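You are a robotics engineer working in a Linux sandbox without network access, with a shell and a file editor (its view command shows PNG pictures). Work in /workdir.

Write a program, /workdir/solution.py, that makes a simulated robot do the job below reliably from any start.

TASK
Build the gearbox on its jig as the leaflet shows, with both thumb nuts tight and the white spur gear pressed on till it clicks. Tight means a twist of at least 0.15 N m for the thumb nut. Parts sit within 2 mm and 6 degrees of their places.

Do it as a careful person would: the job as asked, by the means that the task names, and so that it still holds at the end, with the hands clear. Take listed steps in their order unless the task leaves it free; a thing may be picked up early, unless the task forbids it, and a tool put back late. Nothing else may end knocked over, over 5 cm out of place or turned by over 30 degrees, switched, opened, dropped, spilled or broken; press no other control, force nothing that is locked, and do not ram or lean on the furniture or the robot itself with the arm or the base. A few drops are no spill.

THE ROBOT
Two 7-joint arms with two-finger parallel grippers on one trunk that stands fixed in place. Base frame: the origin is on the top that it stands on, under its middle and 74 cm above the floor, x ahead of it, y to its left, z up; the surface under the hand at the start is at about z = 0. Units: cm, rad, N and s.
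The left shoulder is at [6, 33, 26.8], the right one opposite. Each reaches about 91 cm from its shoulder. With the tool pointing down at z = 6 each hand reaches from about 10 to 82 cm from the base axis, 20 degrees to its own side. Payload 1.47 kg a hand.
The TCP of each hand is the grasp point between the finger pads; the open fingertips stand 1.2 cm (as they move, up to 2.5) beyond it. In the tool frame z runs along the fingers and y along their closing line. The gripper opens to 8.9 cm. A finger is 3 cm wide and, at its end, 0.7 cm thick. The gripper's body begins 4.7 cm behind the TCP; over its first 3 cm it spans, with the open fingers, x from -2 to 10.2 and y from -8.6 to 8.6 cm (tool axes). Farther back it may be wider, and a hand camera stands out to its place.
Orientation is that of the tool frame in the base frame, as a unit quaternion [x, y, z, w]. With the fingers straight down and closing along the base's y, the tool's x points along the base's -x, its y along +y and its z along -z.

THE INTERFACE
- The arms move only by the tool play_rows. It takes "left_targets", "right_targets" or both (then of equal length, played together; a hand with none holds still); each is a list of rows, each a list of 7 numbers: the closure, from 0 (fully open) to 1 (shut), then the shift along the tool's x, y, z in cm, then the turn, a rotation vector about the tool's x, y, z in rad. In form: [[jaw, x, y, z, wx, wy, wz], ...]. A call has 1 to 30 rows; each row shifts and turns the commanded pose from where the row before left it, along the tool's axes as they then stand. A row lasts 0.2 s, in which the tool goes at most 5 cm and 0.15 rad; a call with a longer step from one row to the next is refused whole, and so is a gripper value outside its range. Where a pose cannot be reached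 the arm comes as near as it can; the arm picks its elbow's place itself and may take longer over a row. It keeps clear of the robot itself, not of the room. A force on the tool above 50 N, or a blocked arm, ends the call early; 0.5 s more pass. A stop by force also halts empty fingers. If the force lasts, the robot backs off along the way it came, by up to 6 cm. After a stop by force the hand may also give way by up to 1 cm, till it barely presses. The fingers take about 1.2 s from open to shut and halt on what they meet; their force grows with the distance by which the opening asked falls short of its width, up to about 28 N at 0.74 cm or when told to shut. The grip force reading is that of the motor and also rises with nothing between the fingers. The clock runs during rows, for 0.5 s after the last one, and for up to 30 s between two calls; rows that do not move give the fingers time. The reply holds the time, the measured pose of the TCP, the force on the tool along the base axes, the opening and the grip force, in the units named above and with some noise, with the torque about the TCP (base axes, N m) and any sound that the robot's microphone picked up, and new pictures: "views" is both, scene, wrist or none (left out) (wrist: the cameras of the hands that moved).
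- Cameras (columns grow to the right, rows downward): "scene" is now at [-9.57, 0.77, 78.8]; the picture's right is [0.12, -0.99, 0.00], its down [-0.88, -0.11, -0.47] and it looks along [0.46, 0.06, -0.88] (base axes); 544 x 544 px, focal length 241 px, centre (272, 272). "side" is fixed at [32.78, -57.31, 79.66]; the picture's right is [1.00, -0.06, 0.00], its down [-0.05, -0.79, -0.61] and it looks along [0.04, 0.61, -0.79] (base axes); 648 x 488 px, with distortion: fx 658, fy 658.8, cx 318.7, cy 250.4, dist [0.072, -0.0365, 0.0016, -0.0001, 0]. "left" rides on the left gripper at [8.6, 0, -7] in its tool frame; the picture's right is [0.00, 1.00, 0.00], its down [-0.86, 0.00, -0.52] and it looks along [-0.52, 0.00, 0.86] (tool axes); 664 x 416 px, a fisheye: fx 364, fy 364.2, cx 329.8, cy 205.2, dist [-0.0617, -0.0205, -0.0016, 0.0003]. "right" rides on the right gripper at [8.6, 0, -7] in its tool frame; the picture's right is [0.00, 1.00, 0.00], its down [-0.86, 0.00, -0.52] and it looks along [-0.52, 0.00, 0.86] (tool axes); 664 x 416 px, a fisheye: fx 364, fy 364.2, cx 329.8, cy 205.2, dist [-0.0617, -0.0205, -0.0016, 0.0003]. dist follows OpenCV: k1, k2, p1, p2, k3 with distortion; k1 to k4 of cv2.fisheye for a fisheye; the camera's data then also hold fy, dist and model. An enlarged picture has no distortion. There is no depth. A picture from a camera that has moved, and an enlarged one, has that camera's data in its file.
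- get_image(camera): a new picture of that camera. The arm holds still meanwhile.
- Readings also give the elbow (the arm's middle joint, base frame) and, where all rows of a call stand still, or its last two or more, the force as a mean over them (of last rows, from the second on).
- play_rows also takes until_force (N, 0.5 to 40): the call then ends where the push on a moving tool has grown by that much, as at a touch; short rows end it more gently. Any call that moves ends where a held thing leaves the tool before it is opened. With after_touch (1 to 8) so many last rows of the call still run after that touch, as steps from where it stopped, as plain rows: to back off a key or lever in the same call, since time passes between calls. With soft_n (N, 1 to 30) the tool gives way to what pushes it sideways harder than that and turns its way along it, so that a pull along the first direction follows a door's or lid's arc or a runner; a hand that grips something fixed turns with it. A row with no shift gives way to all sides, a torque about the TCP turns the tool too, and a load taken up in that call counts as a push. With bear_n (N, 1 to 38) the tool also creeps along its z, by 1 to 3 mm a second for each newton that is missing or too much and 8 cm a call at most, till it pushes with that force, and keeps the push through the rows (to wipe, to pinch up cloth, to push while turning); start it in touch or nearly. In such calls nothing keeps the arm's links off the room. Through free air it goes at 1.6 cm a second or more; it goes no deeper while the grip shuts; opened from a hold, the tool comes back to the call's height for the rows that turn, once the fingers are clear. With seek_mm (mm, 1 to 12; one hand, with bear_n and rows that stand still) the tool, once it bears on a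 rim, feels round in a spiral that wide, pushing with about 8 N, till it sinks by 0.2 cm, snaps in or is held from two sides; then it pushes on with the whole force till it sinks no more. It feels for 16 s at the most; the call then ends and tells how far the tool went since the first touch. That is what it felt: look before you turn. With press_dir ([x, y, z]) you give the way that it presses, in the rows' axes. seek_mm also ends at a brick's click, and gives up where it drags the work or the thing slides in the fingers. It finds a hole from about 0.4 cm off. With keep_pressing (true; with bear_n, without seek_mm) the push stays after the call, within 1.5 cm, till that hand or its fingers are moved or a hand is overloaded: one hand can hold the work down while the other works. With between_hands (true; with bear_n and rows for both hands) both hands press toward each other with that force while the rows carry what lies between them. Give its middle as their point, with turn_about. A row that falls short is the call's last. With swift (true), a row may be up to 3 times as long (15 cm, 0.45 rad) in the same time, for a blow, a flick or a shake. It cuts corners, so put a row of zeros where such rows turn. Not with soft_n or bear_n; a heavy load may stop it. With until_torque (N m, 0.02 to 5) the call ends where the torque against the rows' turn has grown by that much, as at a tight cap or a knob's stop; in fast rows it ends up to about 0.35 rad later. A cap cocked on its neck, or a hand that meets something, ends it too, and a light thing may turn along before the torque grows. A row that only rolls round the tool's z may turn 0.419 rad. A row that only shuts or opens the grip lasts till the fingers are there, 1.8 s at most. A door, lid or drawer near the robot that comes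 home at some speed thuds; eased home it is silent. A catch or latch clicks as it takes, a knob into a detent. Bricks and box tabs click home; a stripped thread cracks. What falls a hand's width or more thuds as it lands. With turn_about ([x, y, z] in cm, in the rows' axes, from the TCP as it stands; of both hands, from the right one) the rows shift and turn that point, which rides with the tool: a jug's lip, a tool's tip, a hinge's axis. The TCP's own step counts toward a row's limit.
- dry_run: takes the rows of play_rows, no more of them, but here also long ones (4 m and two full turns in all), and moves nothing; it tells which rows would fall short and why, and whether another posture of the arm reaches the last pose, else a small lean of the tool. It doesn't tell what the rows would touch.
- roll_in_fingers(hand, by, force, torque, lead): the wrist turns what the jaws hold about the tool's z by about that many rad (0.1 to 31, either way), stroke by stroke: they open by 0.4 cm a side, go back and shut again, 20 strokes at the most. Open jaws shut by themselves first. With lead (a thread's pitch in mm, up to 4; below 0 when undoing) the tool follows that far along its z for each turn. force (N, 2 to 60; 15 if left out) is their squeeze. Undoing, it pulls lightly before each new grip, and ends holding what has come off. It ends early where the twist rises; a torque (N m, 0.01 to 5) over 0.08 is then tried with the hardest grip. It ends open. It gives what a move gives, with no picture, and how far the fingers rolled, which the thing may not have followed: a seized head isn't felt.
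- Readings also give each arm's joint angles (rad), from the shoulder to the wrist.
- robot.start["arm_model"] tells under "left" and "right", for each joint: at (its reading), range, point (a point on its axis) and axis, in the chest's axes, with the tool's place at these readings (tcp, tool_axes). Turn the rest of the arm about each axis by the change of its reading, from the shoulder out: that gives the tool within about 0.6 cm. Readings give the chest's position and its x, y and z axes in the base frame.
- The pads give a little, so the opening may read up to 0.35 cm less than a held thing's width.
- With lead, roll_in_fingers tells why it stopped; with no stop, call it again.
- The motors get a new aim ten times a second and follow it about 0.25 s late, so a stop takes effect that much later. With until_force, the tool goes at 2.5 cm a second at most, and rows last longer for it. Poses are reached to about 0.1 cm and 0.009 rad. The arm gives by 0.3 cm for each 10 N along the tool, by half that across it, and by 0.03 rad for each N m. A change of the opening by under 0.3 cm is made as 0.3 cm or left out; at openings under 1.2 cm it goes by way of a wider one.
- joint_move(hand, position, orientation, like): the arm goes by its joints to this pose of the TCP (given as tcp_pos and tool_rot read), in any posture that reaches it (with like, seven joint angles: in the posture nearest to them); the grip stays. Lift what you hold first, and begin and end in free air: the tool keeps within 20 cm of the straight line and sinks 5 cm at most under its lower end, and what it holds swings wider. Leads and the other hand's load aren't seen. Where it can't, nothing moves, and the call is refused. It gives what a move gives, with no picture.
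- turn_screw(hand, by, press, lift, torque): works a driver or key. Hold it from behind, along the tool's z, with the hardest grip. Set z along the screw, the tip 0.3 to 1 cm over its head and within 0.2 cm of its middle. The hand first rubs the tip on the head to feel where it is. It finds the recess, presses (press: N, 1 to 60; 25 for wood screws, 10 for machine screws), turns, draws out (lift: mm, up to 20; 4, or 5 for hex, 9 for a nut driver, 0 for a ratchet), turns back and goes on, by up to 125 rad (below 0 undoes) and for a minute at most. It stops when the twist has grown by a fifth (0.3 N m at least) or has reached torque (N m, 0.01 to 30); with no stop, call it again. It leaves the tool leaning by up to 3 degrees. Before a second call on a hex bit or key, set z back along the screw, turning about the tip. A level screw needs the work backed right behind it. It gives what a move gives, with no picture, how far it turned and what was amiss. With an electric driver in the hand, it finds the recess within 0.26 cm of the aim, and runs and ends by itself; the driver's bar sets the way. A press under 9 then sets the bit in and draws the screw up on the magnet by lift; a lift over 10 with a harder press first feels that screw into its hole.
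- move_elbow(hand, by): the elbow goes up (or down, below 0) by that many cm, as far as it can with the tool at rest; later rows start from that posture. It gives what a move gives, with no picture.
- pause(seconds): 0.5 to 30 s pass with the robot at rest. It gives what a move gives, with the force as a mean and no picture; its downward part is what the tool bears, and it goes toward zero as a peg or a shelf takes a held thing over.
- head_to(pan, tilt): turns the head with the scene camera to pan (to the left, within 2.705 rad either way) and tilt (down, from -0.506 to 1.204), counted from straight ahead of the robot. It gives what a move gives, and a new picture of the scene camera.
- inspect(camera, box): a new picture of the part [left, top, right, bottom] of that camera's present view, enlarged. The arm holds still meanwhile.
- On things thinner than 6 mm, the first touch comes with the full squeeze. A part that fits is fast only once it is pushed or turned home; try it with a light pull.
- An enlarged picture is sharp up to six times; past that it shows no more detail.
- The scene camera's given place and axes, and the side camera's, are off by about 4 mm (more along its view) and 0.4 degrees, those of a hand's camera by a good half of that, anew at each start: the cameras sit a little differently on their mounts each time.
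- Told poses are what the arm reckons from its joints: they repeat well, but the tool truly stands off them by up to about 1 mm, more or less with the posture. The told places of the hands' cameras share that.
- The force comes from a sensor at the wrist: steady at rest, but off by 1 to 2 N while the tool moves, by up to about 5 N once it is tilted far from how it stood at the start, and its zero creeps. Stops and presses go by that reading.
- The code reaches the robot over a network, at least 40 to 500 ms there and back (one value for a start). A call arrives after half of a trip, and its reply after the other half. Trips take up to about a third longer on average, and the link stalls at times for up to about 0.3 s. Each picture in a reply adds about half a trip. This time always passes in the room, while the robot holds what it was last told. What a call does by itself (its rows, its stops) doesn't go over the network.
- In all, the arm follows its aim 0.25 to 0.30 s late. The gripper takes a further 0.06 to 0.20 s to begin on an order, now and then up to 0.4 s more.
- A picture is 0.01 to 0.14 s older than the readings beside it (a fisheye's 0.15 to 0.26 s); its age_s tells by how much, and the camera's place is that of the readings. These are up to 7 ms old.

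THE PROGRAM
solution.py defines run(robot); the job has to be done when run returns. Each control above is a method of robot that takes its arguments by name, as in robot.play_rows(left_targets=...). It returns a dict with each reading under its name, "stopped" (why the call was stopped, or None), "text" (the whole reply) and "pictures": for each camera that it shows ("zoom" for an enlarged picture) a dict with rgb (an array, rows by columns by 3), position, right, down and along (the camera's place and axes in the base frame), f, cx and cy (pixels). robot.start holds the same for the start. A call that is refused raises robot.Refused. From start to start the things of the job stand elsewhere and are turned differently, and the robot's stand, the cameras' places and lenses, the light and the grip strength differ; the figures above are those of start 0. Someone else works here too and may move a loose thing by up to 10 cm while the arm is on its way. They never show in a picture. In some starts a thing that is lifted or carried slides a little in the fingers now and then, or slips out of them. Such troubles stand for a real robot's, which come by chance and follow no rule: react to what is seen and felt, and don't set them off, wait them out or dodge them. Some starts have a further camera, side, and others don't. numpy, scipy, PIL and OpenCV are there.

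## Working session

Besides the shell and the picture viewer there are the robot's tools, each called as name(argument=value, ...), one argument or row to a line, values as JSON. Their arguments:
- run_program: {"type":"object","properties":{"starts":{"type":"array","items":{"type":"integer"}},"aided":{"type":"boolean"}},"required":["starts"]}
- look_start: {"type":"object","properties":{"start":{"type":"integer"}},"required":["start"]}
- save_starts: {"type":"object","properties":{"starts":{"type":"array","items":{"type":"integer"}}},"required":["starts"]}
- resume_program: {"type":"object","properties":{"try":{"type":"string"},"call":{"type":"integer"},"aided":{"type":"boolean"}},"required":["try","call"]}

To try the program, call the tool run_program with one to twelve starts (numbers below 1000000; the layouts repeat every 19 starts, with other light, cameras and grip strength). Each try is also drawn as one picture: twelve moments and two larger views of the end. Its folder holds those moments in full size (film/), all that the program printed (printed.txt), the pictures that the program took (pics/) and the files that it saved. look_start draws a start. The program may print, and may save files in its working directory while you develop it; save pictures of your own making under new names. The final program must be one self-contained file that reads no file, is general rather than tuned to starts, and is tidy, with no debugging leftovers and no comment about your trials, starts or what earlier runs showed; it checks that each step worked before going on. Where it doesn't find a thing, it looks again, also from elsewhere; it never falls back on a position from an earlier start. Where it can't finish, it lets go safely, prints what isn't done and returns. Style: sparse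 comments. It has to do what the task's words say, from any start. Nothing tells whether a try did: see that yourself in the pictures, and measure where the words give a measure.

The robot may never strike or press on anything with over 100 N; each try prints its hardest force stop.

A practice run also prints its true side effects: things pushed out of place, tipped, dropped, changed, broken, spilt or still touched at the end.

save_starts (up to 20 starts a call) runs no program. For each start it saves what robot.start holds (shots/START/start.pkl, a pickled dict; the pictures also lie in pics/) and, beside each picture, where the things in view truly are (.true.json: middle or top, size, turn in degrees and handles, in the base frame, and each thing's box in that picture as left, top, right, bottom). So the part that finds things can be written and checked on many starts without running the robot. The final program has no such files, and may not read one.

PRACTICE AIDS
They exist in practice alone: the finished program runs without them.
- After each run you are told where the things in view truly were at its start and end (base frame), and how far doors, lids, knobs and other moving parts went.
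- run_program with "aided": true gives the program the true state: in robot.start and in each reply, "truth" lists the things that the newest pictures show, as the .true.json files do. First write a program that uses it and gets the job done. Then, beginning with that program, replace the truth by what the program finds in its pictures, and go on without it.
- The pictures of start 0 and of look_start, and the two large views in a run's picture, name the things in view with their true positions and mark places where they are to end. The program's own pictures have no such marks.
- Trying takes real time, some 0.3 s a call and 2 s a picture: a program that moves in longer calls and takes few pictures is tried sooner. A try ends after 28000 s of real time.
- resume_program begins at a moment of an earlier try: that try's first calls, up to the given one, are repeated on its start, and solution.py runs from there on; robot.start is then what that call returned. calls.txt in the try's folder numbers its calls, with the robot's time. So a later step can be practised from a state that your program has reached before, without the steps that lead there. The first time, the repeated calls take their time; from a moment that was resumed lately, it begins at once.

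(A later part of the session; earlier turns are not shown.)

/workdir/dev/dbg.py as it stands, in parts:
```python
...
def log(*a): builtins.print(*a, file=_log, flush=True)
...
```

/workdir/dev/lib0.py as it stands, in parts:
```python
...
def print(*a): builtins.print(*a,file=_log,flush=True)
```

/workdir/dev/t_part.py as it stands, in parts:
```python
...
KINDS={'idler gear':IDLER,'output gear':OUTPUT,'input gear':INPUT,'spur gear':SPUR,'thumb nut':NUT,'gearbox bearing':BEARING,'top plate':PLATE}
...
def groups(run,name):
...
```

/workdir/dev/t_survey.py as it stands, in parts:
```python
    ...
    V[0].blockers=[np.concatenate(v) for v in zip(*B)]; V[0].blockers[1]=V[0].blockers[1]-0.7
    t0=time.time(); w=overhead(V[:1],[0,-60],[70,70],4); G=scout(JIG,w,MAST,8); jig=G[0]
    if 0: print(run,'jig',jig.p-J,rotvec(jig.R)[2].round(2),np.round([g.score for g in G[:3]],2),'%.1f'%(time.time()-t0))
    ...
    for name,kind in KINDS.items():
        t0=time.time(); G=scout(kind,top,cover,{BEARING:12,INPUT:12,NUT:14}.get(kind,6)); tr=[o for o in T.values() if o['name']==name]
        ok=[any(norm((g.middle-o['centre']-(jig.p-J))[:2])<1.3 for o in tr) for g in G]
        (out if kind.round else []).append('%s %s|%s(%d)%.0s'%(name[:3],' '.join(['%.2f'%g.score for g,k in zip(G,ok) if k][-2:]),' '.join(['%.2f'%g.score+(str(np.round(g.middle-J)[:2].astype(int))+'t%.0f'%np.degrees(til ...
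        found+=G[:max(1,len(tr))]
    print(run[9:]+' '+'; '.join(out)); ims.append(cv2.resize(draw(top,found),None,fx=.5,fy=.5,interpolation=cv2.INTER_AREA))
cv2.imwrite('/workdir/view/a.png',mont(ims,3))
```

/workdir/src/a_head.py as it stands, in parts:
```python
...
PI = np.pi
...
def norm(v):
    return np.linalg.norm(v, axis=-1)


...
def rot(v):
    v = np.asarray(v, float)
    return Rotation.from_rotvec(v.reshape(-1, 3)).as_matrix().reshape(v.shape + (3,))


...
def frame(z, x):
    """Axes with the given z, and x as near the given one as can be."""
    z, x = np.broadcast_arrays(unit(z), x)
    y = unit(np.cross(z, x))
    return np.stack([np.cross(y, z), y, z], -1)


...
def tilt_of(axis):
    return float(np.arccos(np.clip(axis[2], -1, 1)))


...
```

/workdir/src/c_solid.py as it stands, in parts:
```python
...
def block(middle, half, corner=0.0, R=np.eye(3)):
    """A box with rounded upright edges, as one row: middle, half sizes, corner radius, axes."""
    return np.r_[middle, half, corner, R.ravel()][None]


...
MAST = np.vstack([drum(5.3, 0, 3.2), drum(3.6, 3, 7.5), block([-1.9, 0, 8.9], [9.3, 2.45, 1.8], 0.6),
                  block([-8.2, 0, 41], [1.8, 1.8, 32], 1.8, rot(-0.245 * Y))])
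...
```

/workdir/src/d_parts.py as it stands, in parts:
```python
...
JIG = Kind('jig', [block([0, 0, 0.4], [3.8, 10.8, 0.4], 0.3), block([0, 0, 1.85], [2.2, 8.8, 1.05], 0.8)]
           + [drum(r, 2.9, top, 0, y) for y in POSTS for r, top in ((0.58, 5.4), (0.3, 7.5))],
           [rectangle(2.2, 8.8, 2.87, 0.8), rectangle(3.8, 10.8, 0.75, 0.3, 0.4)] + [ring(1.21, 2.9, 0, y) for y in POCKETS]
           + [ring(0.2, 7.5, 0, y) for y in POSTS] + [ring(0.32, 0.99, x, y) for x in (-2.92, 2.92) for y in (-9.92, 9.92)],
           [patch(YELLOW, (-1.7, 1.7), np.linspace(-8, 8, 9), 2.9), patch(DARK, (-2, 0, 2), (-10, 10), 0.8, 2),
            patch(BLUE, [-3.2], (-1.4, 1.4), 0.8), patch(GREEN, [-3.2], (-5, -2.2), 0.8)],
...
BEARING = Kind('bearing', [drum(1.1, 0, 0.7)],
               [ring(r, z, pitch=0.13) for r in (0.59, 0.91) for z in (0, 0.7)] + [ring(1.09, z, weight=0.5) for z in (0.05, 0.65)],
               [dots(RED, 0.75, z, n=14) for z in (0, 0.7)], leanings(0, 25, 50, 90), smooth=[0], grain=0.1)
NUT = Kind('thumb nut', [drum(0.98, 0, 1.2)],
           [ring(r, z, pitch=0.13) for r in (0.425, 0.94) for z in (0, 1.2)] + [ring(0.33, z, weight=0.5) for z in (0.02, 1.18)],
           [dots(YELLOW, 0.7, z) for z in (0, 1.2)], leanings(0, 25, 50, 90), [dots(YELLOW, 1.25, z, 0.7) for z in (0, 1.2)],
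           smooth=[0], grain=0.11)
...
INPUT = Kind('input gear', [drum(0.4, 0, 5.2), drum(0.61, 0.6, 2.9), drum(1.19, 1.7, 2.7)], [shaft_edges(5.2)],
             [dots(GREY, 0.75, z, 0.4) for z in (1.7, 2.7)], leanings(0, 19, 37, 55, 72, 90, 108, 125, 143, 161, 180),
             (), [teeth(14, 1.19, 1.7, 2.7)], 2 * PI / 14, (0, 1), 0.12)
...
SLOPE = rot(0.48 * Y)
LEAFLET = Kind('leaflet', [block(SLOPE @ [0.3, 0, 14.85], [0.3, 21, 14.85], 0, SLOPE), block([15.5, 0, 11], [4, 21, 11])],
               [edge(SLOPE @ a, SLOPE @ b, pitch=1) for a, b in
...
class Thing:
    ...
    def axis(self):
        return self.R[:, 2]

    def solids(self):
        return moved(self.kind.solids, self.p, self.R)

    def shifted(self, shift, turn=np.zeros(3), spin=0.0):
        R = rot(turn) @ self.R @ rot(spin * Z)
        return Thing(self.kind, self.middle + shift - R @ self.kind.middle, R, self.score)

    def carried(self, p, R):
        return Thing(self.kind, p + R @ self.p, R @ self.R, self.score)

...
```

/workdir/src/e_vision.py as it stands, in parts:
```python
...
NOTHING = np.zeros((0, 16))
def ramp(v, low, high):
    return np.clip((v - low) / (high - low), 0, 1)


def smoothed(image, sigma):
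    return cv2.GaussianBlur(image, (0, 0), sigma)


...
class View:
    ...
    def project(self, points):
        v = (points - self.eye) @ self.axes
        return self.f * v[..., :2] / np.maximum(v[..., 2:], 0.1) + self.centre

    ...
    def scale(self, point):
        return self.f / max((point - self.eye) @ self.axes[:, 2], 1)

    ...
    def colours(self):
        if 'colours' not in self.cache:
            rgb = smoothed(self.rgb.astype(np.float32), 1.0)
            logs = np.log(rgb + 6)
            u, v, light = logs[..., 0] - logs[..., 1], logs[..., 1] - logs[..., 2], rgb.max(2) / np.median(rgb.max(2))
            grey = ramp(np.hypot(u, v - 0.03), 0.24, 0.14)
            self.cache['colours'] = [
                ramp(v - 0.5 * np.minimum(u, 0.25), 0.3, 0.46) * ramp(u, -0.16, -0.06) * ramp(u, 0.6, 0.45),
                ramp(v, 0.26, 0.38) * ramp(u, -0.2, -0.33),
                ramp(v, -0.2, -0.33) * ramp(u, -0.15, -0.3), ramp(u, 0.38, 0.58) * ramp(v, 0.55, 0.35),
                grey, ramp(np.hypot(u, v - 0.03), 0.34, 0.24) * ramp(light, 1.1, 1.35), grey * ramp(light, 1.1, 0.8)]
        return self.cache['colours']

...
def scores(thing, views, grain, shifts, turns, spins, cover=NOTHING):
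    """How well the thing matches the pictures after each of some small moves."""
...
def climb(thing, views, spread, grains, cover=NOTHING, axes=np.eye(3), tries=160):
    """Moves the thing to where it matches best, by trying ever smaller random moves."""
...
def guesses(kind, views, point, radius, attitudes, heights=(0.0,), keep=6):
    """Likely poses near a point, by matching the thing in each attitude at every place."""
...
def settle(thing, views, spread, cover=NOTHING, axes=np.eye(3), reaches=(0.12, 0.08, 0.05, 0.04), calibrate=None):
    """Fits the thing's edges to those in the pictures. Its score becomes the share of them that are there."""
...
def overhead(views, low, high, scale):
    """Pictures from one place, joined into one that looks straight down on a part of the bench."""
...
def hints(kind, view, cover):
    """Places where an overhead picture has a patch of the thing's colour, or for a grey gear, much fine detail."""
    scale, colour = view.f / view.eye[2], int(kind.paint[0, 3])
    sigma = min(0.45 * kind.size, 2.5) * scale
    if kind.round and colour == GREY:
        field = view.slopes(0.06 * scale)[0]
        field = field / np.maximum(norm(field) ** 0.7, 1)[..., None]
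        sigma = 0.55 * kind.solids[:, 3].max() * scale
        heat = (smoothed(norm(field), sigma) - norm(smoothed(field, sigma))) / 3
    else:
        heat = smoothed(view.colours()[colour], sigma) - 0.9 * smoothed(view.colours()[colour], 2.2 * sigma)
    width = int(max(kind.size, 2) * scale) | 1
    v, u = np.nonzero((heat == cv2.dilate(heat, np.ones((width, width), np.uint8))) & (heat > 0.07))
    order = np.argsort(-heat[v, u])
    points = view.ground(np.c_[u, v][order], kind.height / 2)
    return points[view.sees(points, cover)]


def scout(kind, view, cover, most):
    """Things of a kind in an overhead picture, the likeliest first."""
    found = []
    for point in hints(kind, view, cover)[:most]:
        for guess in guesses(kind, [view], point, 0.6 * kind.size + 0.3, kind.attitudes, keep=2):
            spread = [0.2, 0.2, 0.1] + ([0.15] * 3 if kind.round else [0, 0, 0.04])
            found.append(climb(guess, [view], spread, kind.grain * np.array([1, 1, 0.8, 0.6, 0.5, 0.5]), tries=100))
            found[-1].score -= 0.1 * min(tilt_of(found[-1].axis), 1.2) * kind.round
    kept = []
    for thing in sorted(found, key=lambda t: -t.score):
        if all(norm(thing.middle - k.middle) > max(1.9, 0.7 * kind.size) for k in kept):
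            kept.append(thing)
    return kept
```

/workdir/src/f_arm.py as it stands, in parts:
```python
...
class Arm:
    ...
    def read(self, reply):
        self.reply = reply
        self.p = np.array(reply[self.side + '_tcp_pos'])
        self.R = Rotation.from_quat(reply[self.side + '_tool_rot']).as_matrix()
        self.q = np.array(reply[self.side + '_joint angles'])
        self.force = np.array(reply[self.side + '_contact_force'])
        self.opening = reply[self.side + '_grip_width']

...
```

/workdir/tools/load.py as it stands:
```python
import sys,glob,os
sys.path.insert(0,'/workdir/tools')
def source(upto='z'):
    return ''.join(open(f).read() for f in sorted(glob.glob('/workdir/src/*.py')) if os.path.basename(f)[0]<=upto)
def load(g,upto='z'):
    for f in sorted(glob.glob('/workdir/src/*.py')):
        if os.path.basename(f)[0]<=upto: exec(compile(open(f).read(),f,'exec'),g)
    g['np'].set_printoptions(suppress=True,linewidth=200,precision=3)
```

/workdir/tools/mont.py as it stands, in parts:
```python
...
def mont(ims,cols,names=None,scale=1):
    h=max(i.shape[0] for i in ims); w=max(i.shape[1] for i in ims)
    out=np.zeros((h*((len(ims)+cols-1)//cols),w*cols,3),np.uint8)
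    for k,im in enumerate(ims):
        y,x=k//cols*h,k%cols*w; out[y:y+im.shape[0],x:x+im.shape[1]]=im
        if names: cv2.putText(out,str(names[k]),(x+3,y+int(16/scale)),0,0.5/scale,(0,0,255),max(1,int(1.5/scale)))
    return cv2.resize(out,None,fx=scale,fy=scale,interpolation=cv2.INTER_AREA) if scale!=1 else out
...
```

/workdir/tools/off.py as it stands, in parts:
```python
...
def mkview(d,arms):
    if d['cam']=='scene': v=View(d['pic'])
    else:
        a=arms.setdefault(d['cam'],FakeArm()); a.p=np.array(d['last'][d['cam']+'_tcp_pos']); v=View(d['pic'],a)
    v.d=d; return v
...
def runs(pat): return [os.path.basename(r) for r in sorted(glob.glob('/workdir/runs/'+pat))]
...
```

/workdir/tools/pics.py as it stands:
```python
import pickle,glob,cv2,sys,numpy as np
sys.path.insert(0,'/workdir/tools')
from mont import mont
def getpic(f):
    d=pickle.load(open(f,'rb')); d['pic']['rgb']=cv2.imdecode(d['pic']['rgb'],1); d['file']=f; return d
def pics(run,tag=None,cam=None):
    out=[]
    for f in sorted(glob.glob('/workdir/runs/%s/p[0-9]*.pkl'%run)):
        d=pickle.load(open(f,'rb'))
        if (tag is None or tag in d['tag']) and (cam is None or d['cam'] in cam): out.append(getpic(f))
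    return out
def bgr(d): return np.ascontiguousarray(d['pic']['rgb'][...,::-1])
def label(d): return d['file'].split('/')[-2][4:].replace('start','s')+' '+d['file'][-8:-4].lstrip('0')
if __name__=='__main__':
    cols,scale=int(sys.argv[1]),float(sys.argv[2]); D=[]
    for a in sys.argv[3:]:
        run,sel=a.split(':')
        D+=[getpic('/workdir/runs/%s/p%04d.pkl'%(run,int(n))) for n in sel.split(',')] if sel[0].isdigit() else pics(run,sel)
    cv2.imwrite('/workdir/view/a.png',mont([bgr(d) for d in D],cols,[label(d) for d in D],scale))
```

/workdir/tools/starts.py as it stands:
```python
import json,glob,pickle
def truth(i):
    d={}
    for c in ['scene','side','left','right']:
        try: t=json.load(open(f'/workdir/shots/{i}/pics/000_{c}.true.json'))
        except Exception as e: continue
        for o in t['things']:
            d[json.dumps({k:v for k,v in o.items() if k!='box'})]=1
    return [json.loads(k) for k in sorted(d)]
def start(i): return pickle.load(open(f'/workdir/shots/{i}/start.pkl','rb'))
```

```bash
cd /workdir; cat > /tmp/m.py <<'EOF'
exec(open('/workdir/tools/off.py').read())
ims=[]
for name in ['input gear','output gear','idler gear']:
  for run in runs('01[23]_*'):
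    D=pics(run,'wide')+pics(run,'tile')
    if not D: continue
    V=[mkview(d,{}) for d in D]; P=np.array([o for d in D for o in d['truth'] if o['name']==name][0]['centre'])
    top=overhead(V,P-6,P+6,16); c=top.project(P).astype(int); im=cv2.getRectSubPix(top.rgb,(128,128),(float(c[0]),float(c[1])))
    if name!='input gear':
        l=np.log(np.median(im[44:84,44:84].reshape(-1,3),0)+6); print(run[9:],name[:3],np.round([l[0]-l[1],l[1]-l[2]],2),end='; ')
    ims.append(cv2.resize(im[...,::-1],None,fx=1.5,fy=1.5,interpolation=cv2.INTER_CUBIC))
cv2.imwrite('/workdir/view/a.png',mont(ims,10))
EOF
python3 /tmp/m.py
```

```text
1 out [-0.84  0.62]; 11 out [-0.7   0.55]; 13 out [-0.8   0.55]; 1 out [-0.84  0.62]; 12 out [-0.22  0.24]; 16 out [-0.49  0.34]; 2 out [-0.87  0.57]; 3 out [-0.4   0.44]; 4 out [-0.45  0.27]; 5 out [-0.51  0.47]; 8 out [-0.56  0.41]; 1 idl [-0.76 -0.54]; 11 idl [-0.48 -0.43]; 13 idl [-0.65 -0.51]; 1 idl [-0.76 -0.54]; 12 idl [-0.24 -0.46]; 16 idl [-0.59 -0.54]; 2 idl [-0.5  -0.48]; 3 idl [-0.5  -0.43]; 4 idl [-0.47 -0.51]; 5 idl [-0.61 -0.51]; 8 idl [-0.73 -0.52]; 
```

View /workdir/view/a.png

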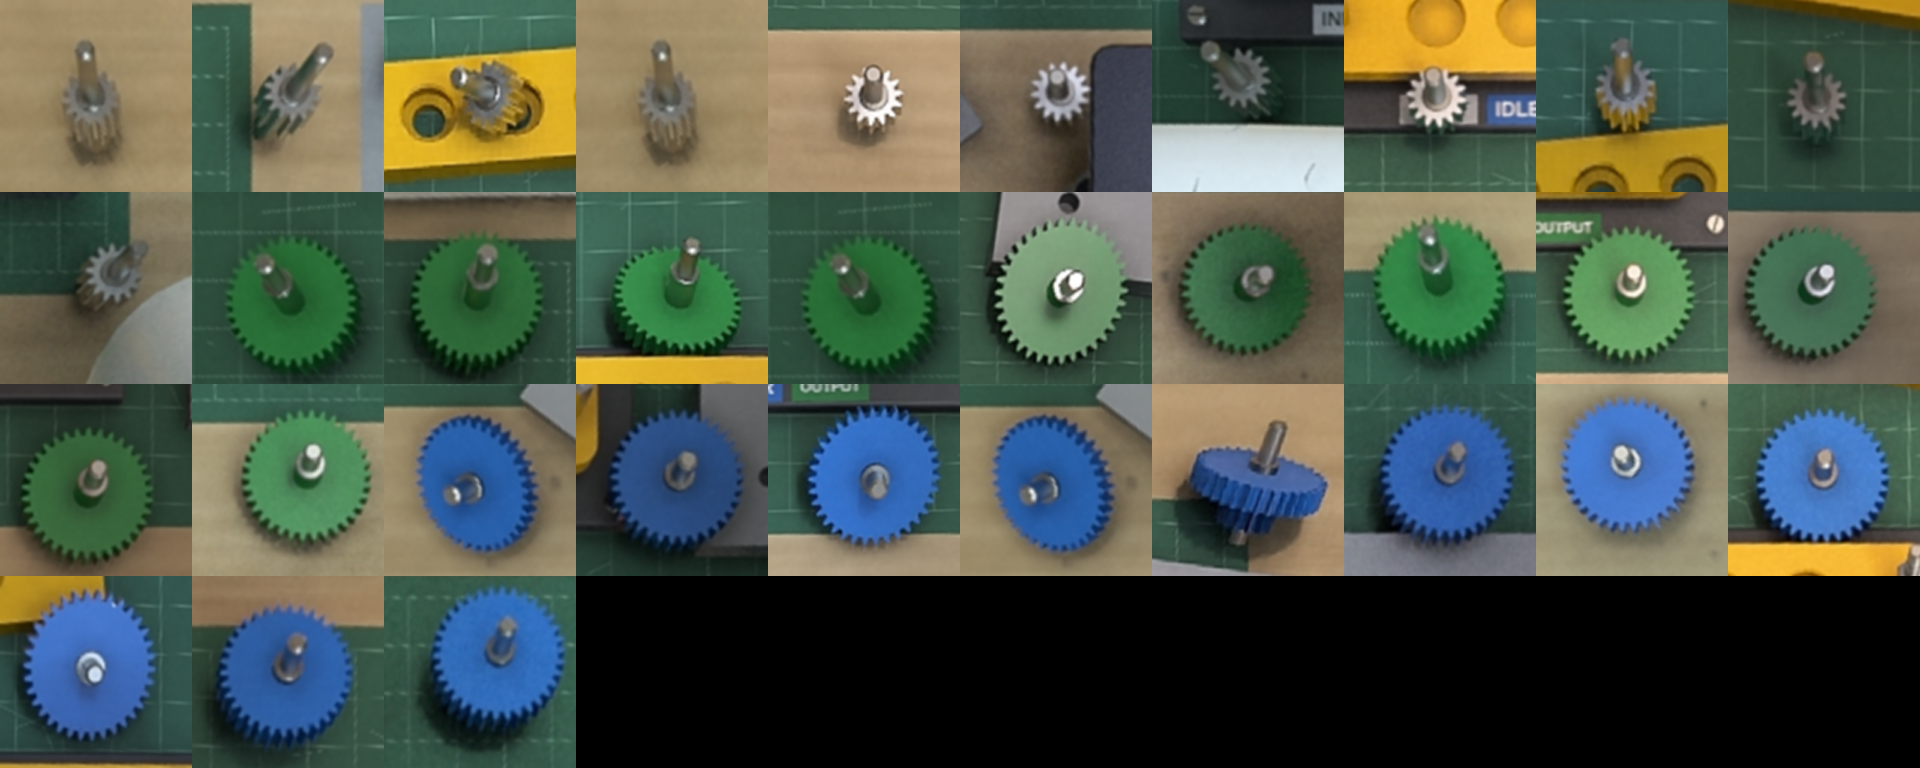

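```bash
cd /workdir; python3 - <<'EOF'
s=open('src/e_vision.py').read()
s=s.replace("ramp(v, 0.26, 0.38) * ramp(u, -0.2, -0.33),","ramp(v + 0.3 * u, 0.08, 0.2) * ramp(u, -0.1, -0.2),")
s=s.replace('''def scout(kind, view, cover, most):
    """Things of a kind in an overhead picture, the likeliest first."""
    found = []
    for point in hints(kind, view, cover)[:most]:
        for guess in guesses(kind, [view], point, 0.6 * kind.size + 0.3, kind.attitudes, keep=2):''','''def scout(kind, view, cover, others=(), any_way_up=False):
    """Things of a kind in an overhead picture, the likeliest first."""
    found, points = [], hints(kind, view, cover)
    for other in others:
        if other.kind.round and other.kind is not kind and other.score > 0.9:
            points = points[norm(view.project(points) - view.project(other.middle)) > 0.7 * other.kind.size * view.scale(other.p)]
    attitudes = [R for R in kind.attitudes if any_way_up or R[2, 2] > 0.75]
    for point in points[:40 if kind is INPUT else 14 if kind.size < 3 else 6]:
        for guess in guesses(kind, [view], point, 0.6 * kind.size + 0.3, attitudes, keep=2):''')
s=s.replace("        heat = (smoothed(norm(field), sigma) - norm(smoothed(field, sigma))) / 3","        heat = smoothed(norm(field), sigma) - norm(smoothed(field, sigma))")
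s=s.replace("field = field / np.maximum(norm(field) ** 0.7, 1)[..., None]","field = field / (norm(field) + 10)[..., None]")
open('src/e_vision.py','w').write(s)
s=open('src/d_parts.py').read()
s=s.replace("[block(SLOPE @ [0.3, 0, 14.85], [0.3, 21, 14.85], 0, SLOPE), block(","[block(SLOPE @ [0.3, 0, 14.85], [14.85, 21, 0.3], 0, SLOPE @ rot(PI / 2 * Y)), block(")
open('src/d_parts.py','w').write(s)
s=open('dev/t_survey.py').read()
s=s.replace("scout(JIG,w,MAST,8)","scout(JIG,w,MAST)").replace("scout(kind,top,cover,{BEARING:12,INPUT:12,NUT:14}.get(kind,6))","scout(kind,top,cover,found)")
s=s.replace("        found+=G[:max(1,len(tr))]","""        found+=G[:max(1,len(tr))]
        if kind is INPUT:
            H=hints(kind,top,cover); dd=norm((H-tr[0]['centre'])[:,:2]); out.append('hint %d/%d d%.1f %.0fs'%(dd.argmin(),len(H),dd.min(),time.time()-t0))""")
open('dev/t_survey.py','w').write(s)
EOF
(python3 dev/t_survey.py '01[23]_start1?' > /tmp/o1 2>&1 &  python3 dev/t_survey.py '013_start?' > /tmp/o2 2>&1; wait); cat /tmp/o1 /tmp/o2 | sed 's/idl[^;]*;//; s/gea[^;]*;//'
```

```text
11  out 0.98|0.31[ 24 -22]t55(1); spu 1.12|0.68[-2 29]t12(1);  thu 1.33 1.33|0.84[ 16 -37]t37(2); inp 0.77|0.62[-23 -21]t21(1); hint 25/209 d0.5 4s
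13  out 0.92|0.24[ 26 -10]t47(1); spu 1.00|0.66[-27 -27]t38(1);  thu 1.35 1.26|0.69[-1  8]t23(2); inp 0.64|0.60[-28 -27]t22(1); hint 0/216 d1.2 5s
12  out 0.85|0.21[12 13]t34(1); spu 1.16|0.70[-3 20]t11(1);  thu 1.32 1.32|0.81[ 16 -37]t37(2); inp 0.81|0.61[ 6 -6]t35(1); hint 6/231 d0.9 5s
16  out 0.81|0.20[ 16 -10]t33(1); spu 1.07|0.65[-18 -32]t47(1);  thu 1.37 1.29|0.82[ 16 -36]t42(2); inp 0.79|0.62[-17 -29]t19(1); hint 2/215 d0.3 5s
1  out 1.06|0.21[ 12 -19]t35(1); spu 1.15|0.73[ 6 21]t15(1);  thu 1.37|0.75[ 2 -7]t39(2); inp 0.70|0.57[ -8 -35]t22(1); hint 8/205 d2.2 4s
2  out 1.00|0.21[23 -5]t52(1); spu 1.16|0.74[ 20 -11]t52(1);  thu 1.28|0.74[ 16 -36]t34(2); inp 0.83|0.60[ -6 -37]t67(1); hint 11/215 d0.3 5s
3  out 0.82|0.37[18  8]t58(1); spu 0.81|0.64[-5 21]t28(1);  thu 1.30 1.24|0.79[ 16 -36]t42(2); inp 0.83|0.64[ -7 -16]t15(1); hint 0/232 d0.8 5s
4  out 0.51|0.18[ 26 -10]t52(1); spu 1.13|0.65[-17  16]t73(1);  thu 1.36 1.34|0.79[ 16 -36]t41(2); inp 0.79|0.58[-27 -33]t16(1); hint 0/239 d0.9 5s
5  out 0.84|0.29[ 17 -10]t54(1); spu 1.10|0.69[-5 23]t14(1);  thu 1.40 1.30|0.84[ 15 -36]t35(2); inp 0.79|0.60[ -3 -34]t64(1); hint 10/224 d1.1 4s
8  out 0.83|0.20[-2 -4]t29(1); spu 1.08|0.64[15 14]t10(1);  thu 1.34 1.29|0.87[ 16 -37]t34(2); inp 0.75|0.74[ 15 -34]t65(1); hint 10/244 d0.1 4s
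```

```bash
cd /workdir; python3 - <<'EOF'
s=open('src/e_vision.py').read()
s+='''

def refine(thing, views, cover, spread=(0.15,) * 6, axes=np.eye(3)):
    return climb(thing, views, spread, thing.kind.grain * np.array([1, 1, 0.8, 0.7, 0.6, 0.5, 0.4, 0.4]), cover, axes)


def locate(kind, views, point, radius, heights, cover):
    """The best match for a thing near a point. Its score is the share of its edges that the last picture shows."""
    spread = [0.15] * 3 + ([0.15] * 3 if kind.round else [0.05, 0.08, 0.03])
    found = [refine(guess, views, cover, spread) for guess in guesses(kind, views, point, radius, kind.attitudes, heights, 5)]
    best = max(found, key=lambda t: t.score)
    if abs(best.axis[2]) < 0.9 or not kind.round:
        widest = best.p + best.R @ kind.solids[kind.solids[:, 3].argmax(), :3]
        over = rot(PI * best.R[:, 1])
        other = refine(best.carried(widest - over @ widest, over), views, cover, spread)
        best = max((best, other), key=lambda t: t.score + 0.01 * t.axis[2])
    return sharpen(best, views, cover)


def sharpen(thing, views, cover):
    """Fits a thing to all pictures, then closely to the last: the arm stands a little differently for each."""
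    thing = settle(thing, views, [0.2] * 3 + [0.1] * 3, cover, reaches=(0.14, 0.1, 0.07))
    ray = frame(thing.middle - views[-1].eye, X)
    thing = settle(thing, views[-1:], [0.1, 0.1, 0.03 if len(views) > 1 else 0.2, 0.03, 0.03, 0.03], cover, ray)
    if thing.kind in (BEARING, NUT) and thing.axis[2] < 0:
        thing = thing.shifted(0, PI * thing.R[:, 0])
    return thing
'''
open('src/e_vision.py','w').write(s)
EOF
cat > dev/t_loc.py <<'EOF'
import sys; A=sys.argv[1:]; __name__='x'; exec(open('/workdir/dev/t_part.py').read())
for name,kind in KINDS.items():
    if A and not any(a in name for a in A): continue
    out=[]; neg=[]
    for run in runs('01[23]_*'):
        for V,o in groups(run,name)[:1]:
            P=np.array(o['centre']); t0=time.time()
            s=locate(kind,V[:1],P+[.9,-.7,0],2.5,(0,1.5),NOTHING); dt=time.time()-t0
            s2=sharpen(refine(s,V,NOTHING),V,NOTHING)
            out.append('%s:%.2f/%.2f d%.2f/%.2f t%.0f/%.0f'%(run[9:],s.score,s2.score,norm(s.middle-P),norm(s2.middle-P),np.degrees(tilt_of(s.axis))-o['tilt'],np.degrees(tilt_of(s2.axis))-o['tilt']))
        other=[n for n in KINDS if n!=name and n!='top plate'][len(neg)%5] if kind.round else 'idler gear'
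        for V,o in groups(run,other)[:1]:
            neg.append('%s %.2f'%(other[:3],locate(kind,V[:1],np.array(o['centre']),2.5,(0,1.5),NOTHING).score))
    print(name,'%.1fs'%dt,'  '.join(out)); print('   NEG',', '.join(neg))
EOF
(python3 dev/t_loc.py idler output spur > /tmp/o1 2>&1 &  python3 dev/t_loc.py input thumb bearing plate > /tmp/o2 2>&1; wait); cat /tmp/o1 /tmp/o2
```

```text
idler gear 0.7s 11:0.87/0.83 d0.13/0.06 t0/0  13:0.86/0.71 d0.12/0.12 t-0/0  1:0.58/0.38 d0.25/0.19 t-0/1  12:0.73/0.73 d0.08/0.13 t-0/-0  16:0.86/0.83 d0.17/0.16 t0/0  2:0.88/0.63 d0.35/0.07 t0/1  3:0.87/0.85 d0.05/0.09 t0/0  4:0.77/0.84 d0.08/0.10 t-0/-0  5:0.83/0.82 d0.12/0.05 t0/0  8:0.85/0.80 d0.04/0.03 t0/1
   NEG out 0.18, inp 0.22, spu 0.21, thu 0.59, gea 0.21, out 0.15, inp 0.16, spu 0.45, thu 0.48, gea 0.20
output gear 0.7s 11:0.86/0.81 d0.18/0.04 t0/0  13:0.86/0.85 d0.14/0.09 t-0/-0  1:0.88/0.85 d0.19/0.08 t0/0  12:0.83/0.84 d0.09/0.07 t0/0  16:0.85/0.82 d0.18/0.13 t0/0  2:0.85/0.83 d0.15/0.16 t0/0  3:0.87/0.84 d0.10/0.05 t0/0  4:0.86/0.16 d0.22/0.20 t0/1  5:0.83/0.80 d0.14/0.10 t0/0  8:0.87/0.86 d0.16/0.24 t0/0
   NEG idl 0.25, inp 0.25, spu 0.47, thu 0.54, gea 0.24, idl 0.37, inp 0.19, spu 0.52, thu 0.49, gea 0.51
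spur gear 0.5s 11:0.60/0.61 d0.07/0.05 t0/1  13:0.66/0.64 d0.04/0.17 t1/1  1:0.70/0.67 d0.10/0.13 t0/0  12:0.65/0.64 d0.22/0.16 t1/1  16:0.59/0.60 d0.16/0.14 t0/0  2:0.63/0.47 d0.31/0.21 t1/-1  3:0.68/0.67 d0.32/0.39 t1/1  4:0.61/0.57 d0.09/0.06 t0/1  5:0.66/0.58 d0.14/0.07 t0/0  8:0.59/0.60 d0.14/0.04 t0/0
   NEG idl 0.16, out 0.22, inp 0.36, thu 0.69, gea 0.22, idl 0.07, out 0.45, inp 0.25, thu 0.18, gea 0.25
input gear 0.7s 11:0.75/0.69 d0.18/0.15 t0/0  13:0.74/0.61 d0.24/0.12 t-0/-0  1:0.75/0.70 d0.26/0.33 t0/0  12:0.75/0.74 d0.16/0.12 t1/1  16:0.75/0.72 d0.19/0.13 t0/0  2:0.72/0.73 d0.11/0.05 t1/0  3:0.69/0.76 d0.34/0.11 t1/0  4:0.72/0.72 d0.09/0.09 t0/0  5:0.65/0.67 d0.07/0.07 t0/1  8:0.69/0.70 d0.03/0.08 t0/1
   NEG idl 0.15, out 0.36, spu 0.25, thu 0.41, gea 0.39, idl 0.15, out 0.32, spu 0.43, thu 0.44, gea 0.26
thumb nut 0.4s 11:0.86/0.78 d0.10/0.09 t1/1  13:0.86/0.82 d0.16/0.10 t0/2  1:0.82/0.72 d0.03/0.04 t0/0  12:0.71/0.75 d0.17/0.15 t0/0  16:0.70/0.82 d0.19/0.14 t1/0  2:0.76/0.77 d0.75/0.23 t2/2  3:0.85/0.80 d0.03/0.06 t1/1  4:0.82/0.88 d0.23/0.19 t1/0  5:0.72/0.85 d0.13/0.08 t1/1  8:0.86/0.73 d0.11/0.12 t1/2
   NEG idl 0.29, out 0.31, inp 0.25, spu 0.38, gea 0.70, idl 0.33, out 0.29, inp 0.47, spu 0.28, gea 0.53
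gearbox bearing 0.4s 11:0.66/0.87 d0.52/0.14 t63/0  13:0.86/0.79 d0.04/0.08 t0/0  1:0.84/0.78 d0.20/0.14 t1/1  12:0.84/0.83 d0.21/0.19 t1/1  16:0.84/0.80 d0.14/0.14 t1/1  2:0.63/0.79 d0.82/0.18 t7/1  3:0.80/0.81 d0.13/0.13 t1/1  4:0.81/0.83 d0.02/0.02 t0/0  5:0.81/0.82 d0.20/0.20 t0/1  8:0.73/0.83 d0.18/0.23 t1/1
   NEG idl 0.30, out 0.30, inp 0.31, spu 0.34, thu 0.35, idl 0.32, out 0.35, inp 0.48, spu 0.29, thu 0.36
top plate 0.7s 11:0.77/0.89 d0.06/0.08 t0/0  13:0.87/0.90 d0.11/0.09 t0/0  1:0.90/0.44 d0.13/0.23 t0/5  12:0.83/0.83 d0.07/0.07 t1/1  16:0.91/0.83 d0.14/0.14 t0/0  2:0.82/0.86 d0.16/0.15 t1/1  3:0.92/0.91 d0.14/0.11 t0/1  4:0.81/0.76 d0.10/0.10 t1/0  5:0.64/0.84 d0.38/0.10 t7/1  8:0.85/0.87 d0.13/0.05 t1/1
   NEG idl 0.29, idl 0.54, idl 0.36, idl 0.16, idl 0.24, idl 0.14, idl 0.31, idl 0.50, idl 0.39, idl 0.31
```

```bash
cd /workdir; python3 - <<'EOF'
s=open('src/e_vision.py').read()
s=s[:s.index("def refine(")]+'''def refine(thing, views, cover, spread=(0.15,) * 6, axes=np.eye(3)):
    return climb(thing, views, spread, thing.kind.grain * np.array([1, 1, 0.8, 0.7, 0.6, 0.5, 0.4, 0.4]), cover, axes)


def rated(thing, view, cover):
    """The thing, with a score from 0 to 1 for how surely the picture shows it just so."""
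    still = np.zeros((1, 3))
    match = scores(thing, [view], 0.4 * thing.kind.grain, still, still, np.zeros(1), cover)[0]
    return Thing(thing.kind, thing.p, thing.R, (thing.score + match) / 2)


def sharpen(thing, views, cover):
    """Fits a thing to all pictures, then closely to the last: the arm stands a little differently for each."""
    ray, depth = frame(thing.middle - views[-1].eye, X), 0.3
    if len(views) > 1:
        thing, depth = refine(refine(thing, views, cover), views[-1:], cover, [0.12, 0.12] + [0.02] * 4, ray), 0.05
    thing = settle(thing, views[-1:], [0.15, 0.15, depth] + [0.1] * 3, cover, ray, (0.14, 0.1, 0.07, 0.05, 0.04))
    if thing.kind in (BEARING, NUT) and thing.axis[2] < 0:
        thing = thing.shifted(0, PI * thing.R[:, 0])
    return rated(thing, views[-1], cover)


def locate(kind, views, point, radius, heights, cover):
    """The best match for a thing near a point."""
    spread = [0.15] * 3 + ([0.15] * 3 if kind.round else [0.05, 0.08, 0.03])
    found = [refine(guess, views, cover, spread) for guess in guesses(kind, views, point, radius, kind.attitudes, heights, 6)]
    found.sort(key=lambda t: -t.score)
    best = found[0]
    if abs(best.axis[2]) < 0.9 or not kind.round:
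        widest = best.p + best.R @ kind.solids[kind.solids[:, 3].argmax(), :3]
        over = rot(PI * best.R[:, 1])
        found.append(refine(best.carried(widest - over @ widest, over), views, cover, spread))
    found = [sharpen(t, views, cover) for t in found if t.score > best.score - 0.15]
    return max(found, key=lambda t: t.score + 0.03 * t.axis[2])
'''
open('src/e_vision.py','w').write(s)
s=open('dev/t_loc.py').read()
s=s.replace("sharpen(refine(s,V,NOTHING),V,NOTHING)","sharpen(s,V,NOTHING)")
s=s.replace("out.append('%s:","out.append('%.2f/%.2f'%(s.score,s2.score) if max(norm(s.middle-P),norm(s2.middle-P))<.35 and abs(np.degrees(tilt_of(s.axis))-o['tilt'])<3 else '%s:")
open('dev/t_loc.py','w').write(s)
EOF
(python3 dev/t_loc.py idler output spur > /tmp/o1 2>&1 &  python3 dev/t_loc.py input thumb bearing plate > /tmp/o2 2>&1; wait); cat /tmp/o1 /tmp/o2
```

```text
idler gear 0.8s 0.83/0.80  0.83/0.81  0.53/0.59  0.65/0.71  0.82/0.76  0.82/0.70  0.81/0.75  0.72/0.78  0.80/0.81  0.81/0.80
   NEG out 0.17, inp 0.20, spu 0.33, thu 0.41, gea 0.34, out 0.29, inp 0.19, spu 0.32, thu 0.33, gea 0.35
output gear 0.7s 0.80/0.77  0.80/0.80  0.79/0.75  0.77/0.77  0.77/0.71  0.79/0.79  0.73/0.76  0.80/0.76  0.74/0.77  0.79/0.74
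   NEG idl 0.33, inp 0.25, spu 0.42, thu 0.41, gea 0.29, idl 0.33, inp 0.19, spu 0.36, thu 0.36, gea 0.40
spur gear 0.6s 0.70/0.68  0.68/0.68  0.75/0.73  0.69/0.68  0.70/0.69  0.67/0.56  3:0.70/0.68 d0.32/0.40 t1/1  0.73/0.70  0.74/0.64  0.65/0.65
   NEG idl 0.19, out 0.32, inp 0.28, thu 0.59, gea 0.30, idl 0.14, out 0.32, inp 0.21, thu 0.18, gea 0.30
input gear 0.7s 0.71/0.67  0.70/0.55  0.71/0.66  0.72/0.71  0.71/0.69  0.73/0.72  0.66/0.74  0.72/0.73  0.66/0.66  0.67/0.68
   NEG idl 0.24, out 0.38, spu 0.30, thu 0.40, gea 0.35, idl 0.23, out 0.29, spu 0.40, thu 0.39, gea 0.35
thumb nut 0.4s 0.92/0.84  0.91/0.86  0.90/0.80  0.78/0.80  0.77/0.88  2:0.87/0.87 d0.52/0.26 t1/1  0.89/0.82  0.86/0.89  0.78/0.91  0.92/0.81
   NEG idl 0.30, out 0.29, inp 0.31, spu 0.38, gea 0.66, idl 0.36, out 0.27, inp 0.49, spu 0.45, gea 0.60
gearbox bearing 0.5s 0.90/0.93  0.91/0.87  0.88/0.85  0.90/0.88  0.90/0.88  2:0.78/0.87 d0.79/0.24 t7/1  0.85/0.87  0.86/0.89  0.87/0.90  0.85/0.78
   NEG idl 0.23, out 0.14, inp 0.17, spu 0.21, thu 0.22, idl 0.23, out 0.19, inp 0.41, spu 0.15, thu 0.27
top plate 0.8s 0.90/0.93  0.93/0.91  0.97/0.91  0.88/0.87  0.94/0.95  0.94/0.92  0.94/0.97  0.83/0.92  5:0.81/0.87 d0.16/0.10 t4/1  0.94/0.92
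   NEG idl 0.27, idl 0.46, idl 0.31, idl 0.15, idl 0.23, idl 0.16, idl 0.28, idl 0.48, idl 0.34, idl 0.28
```

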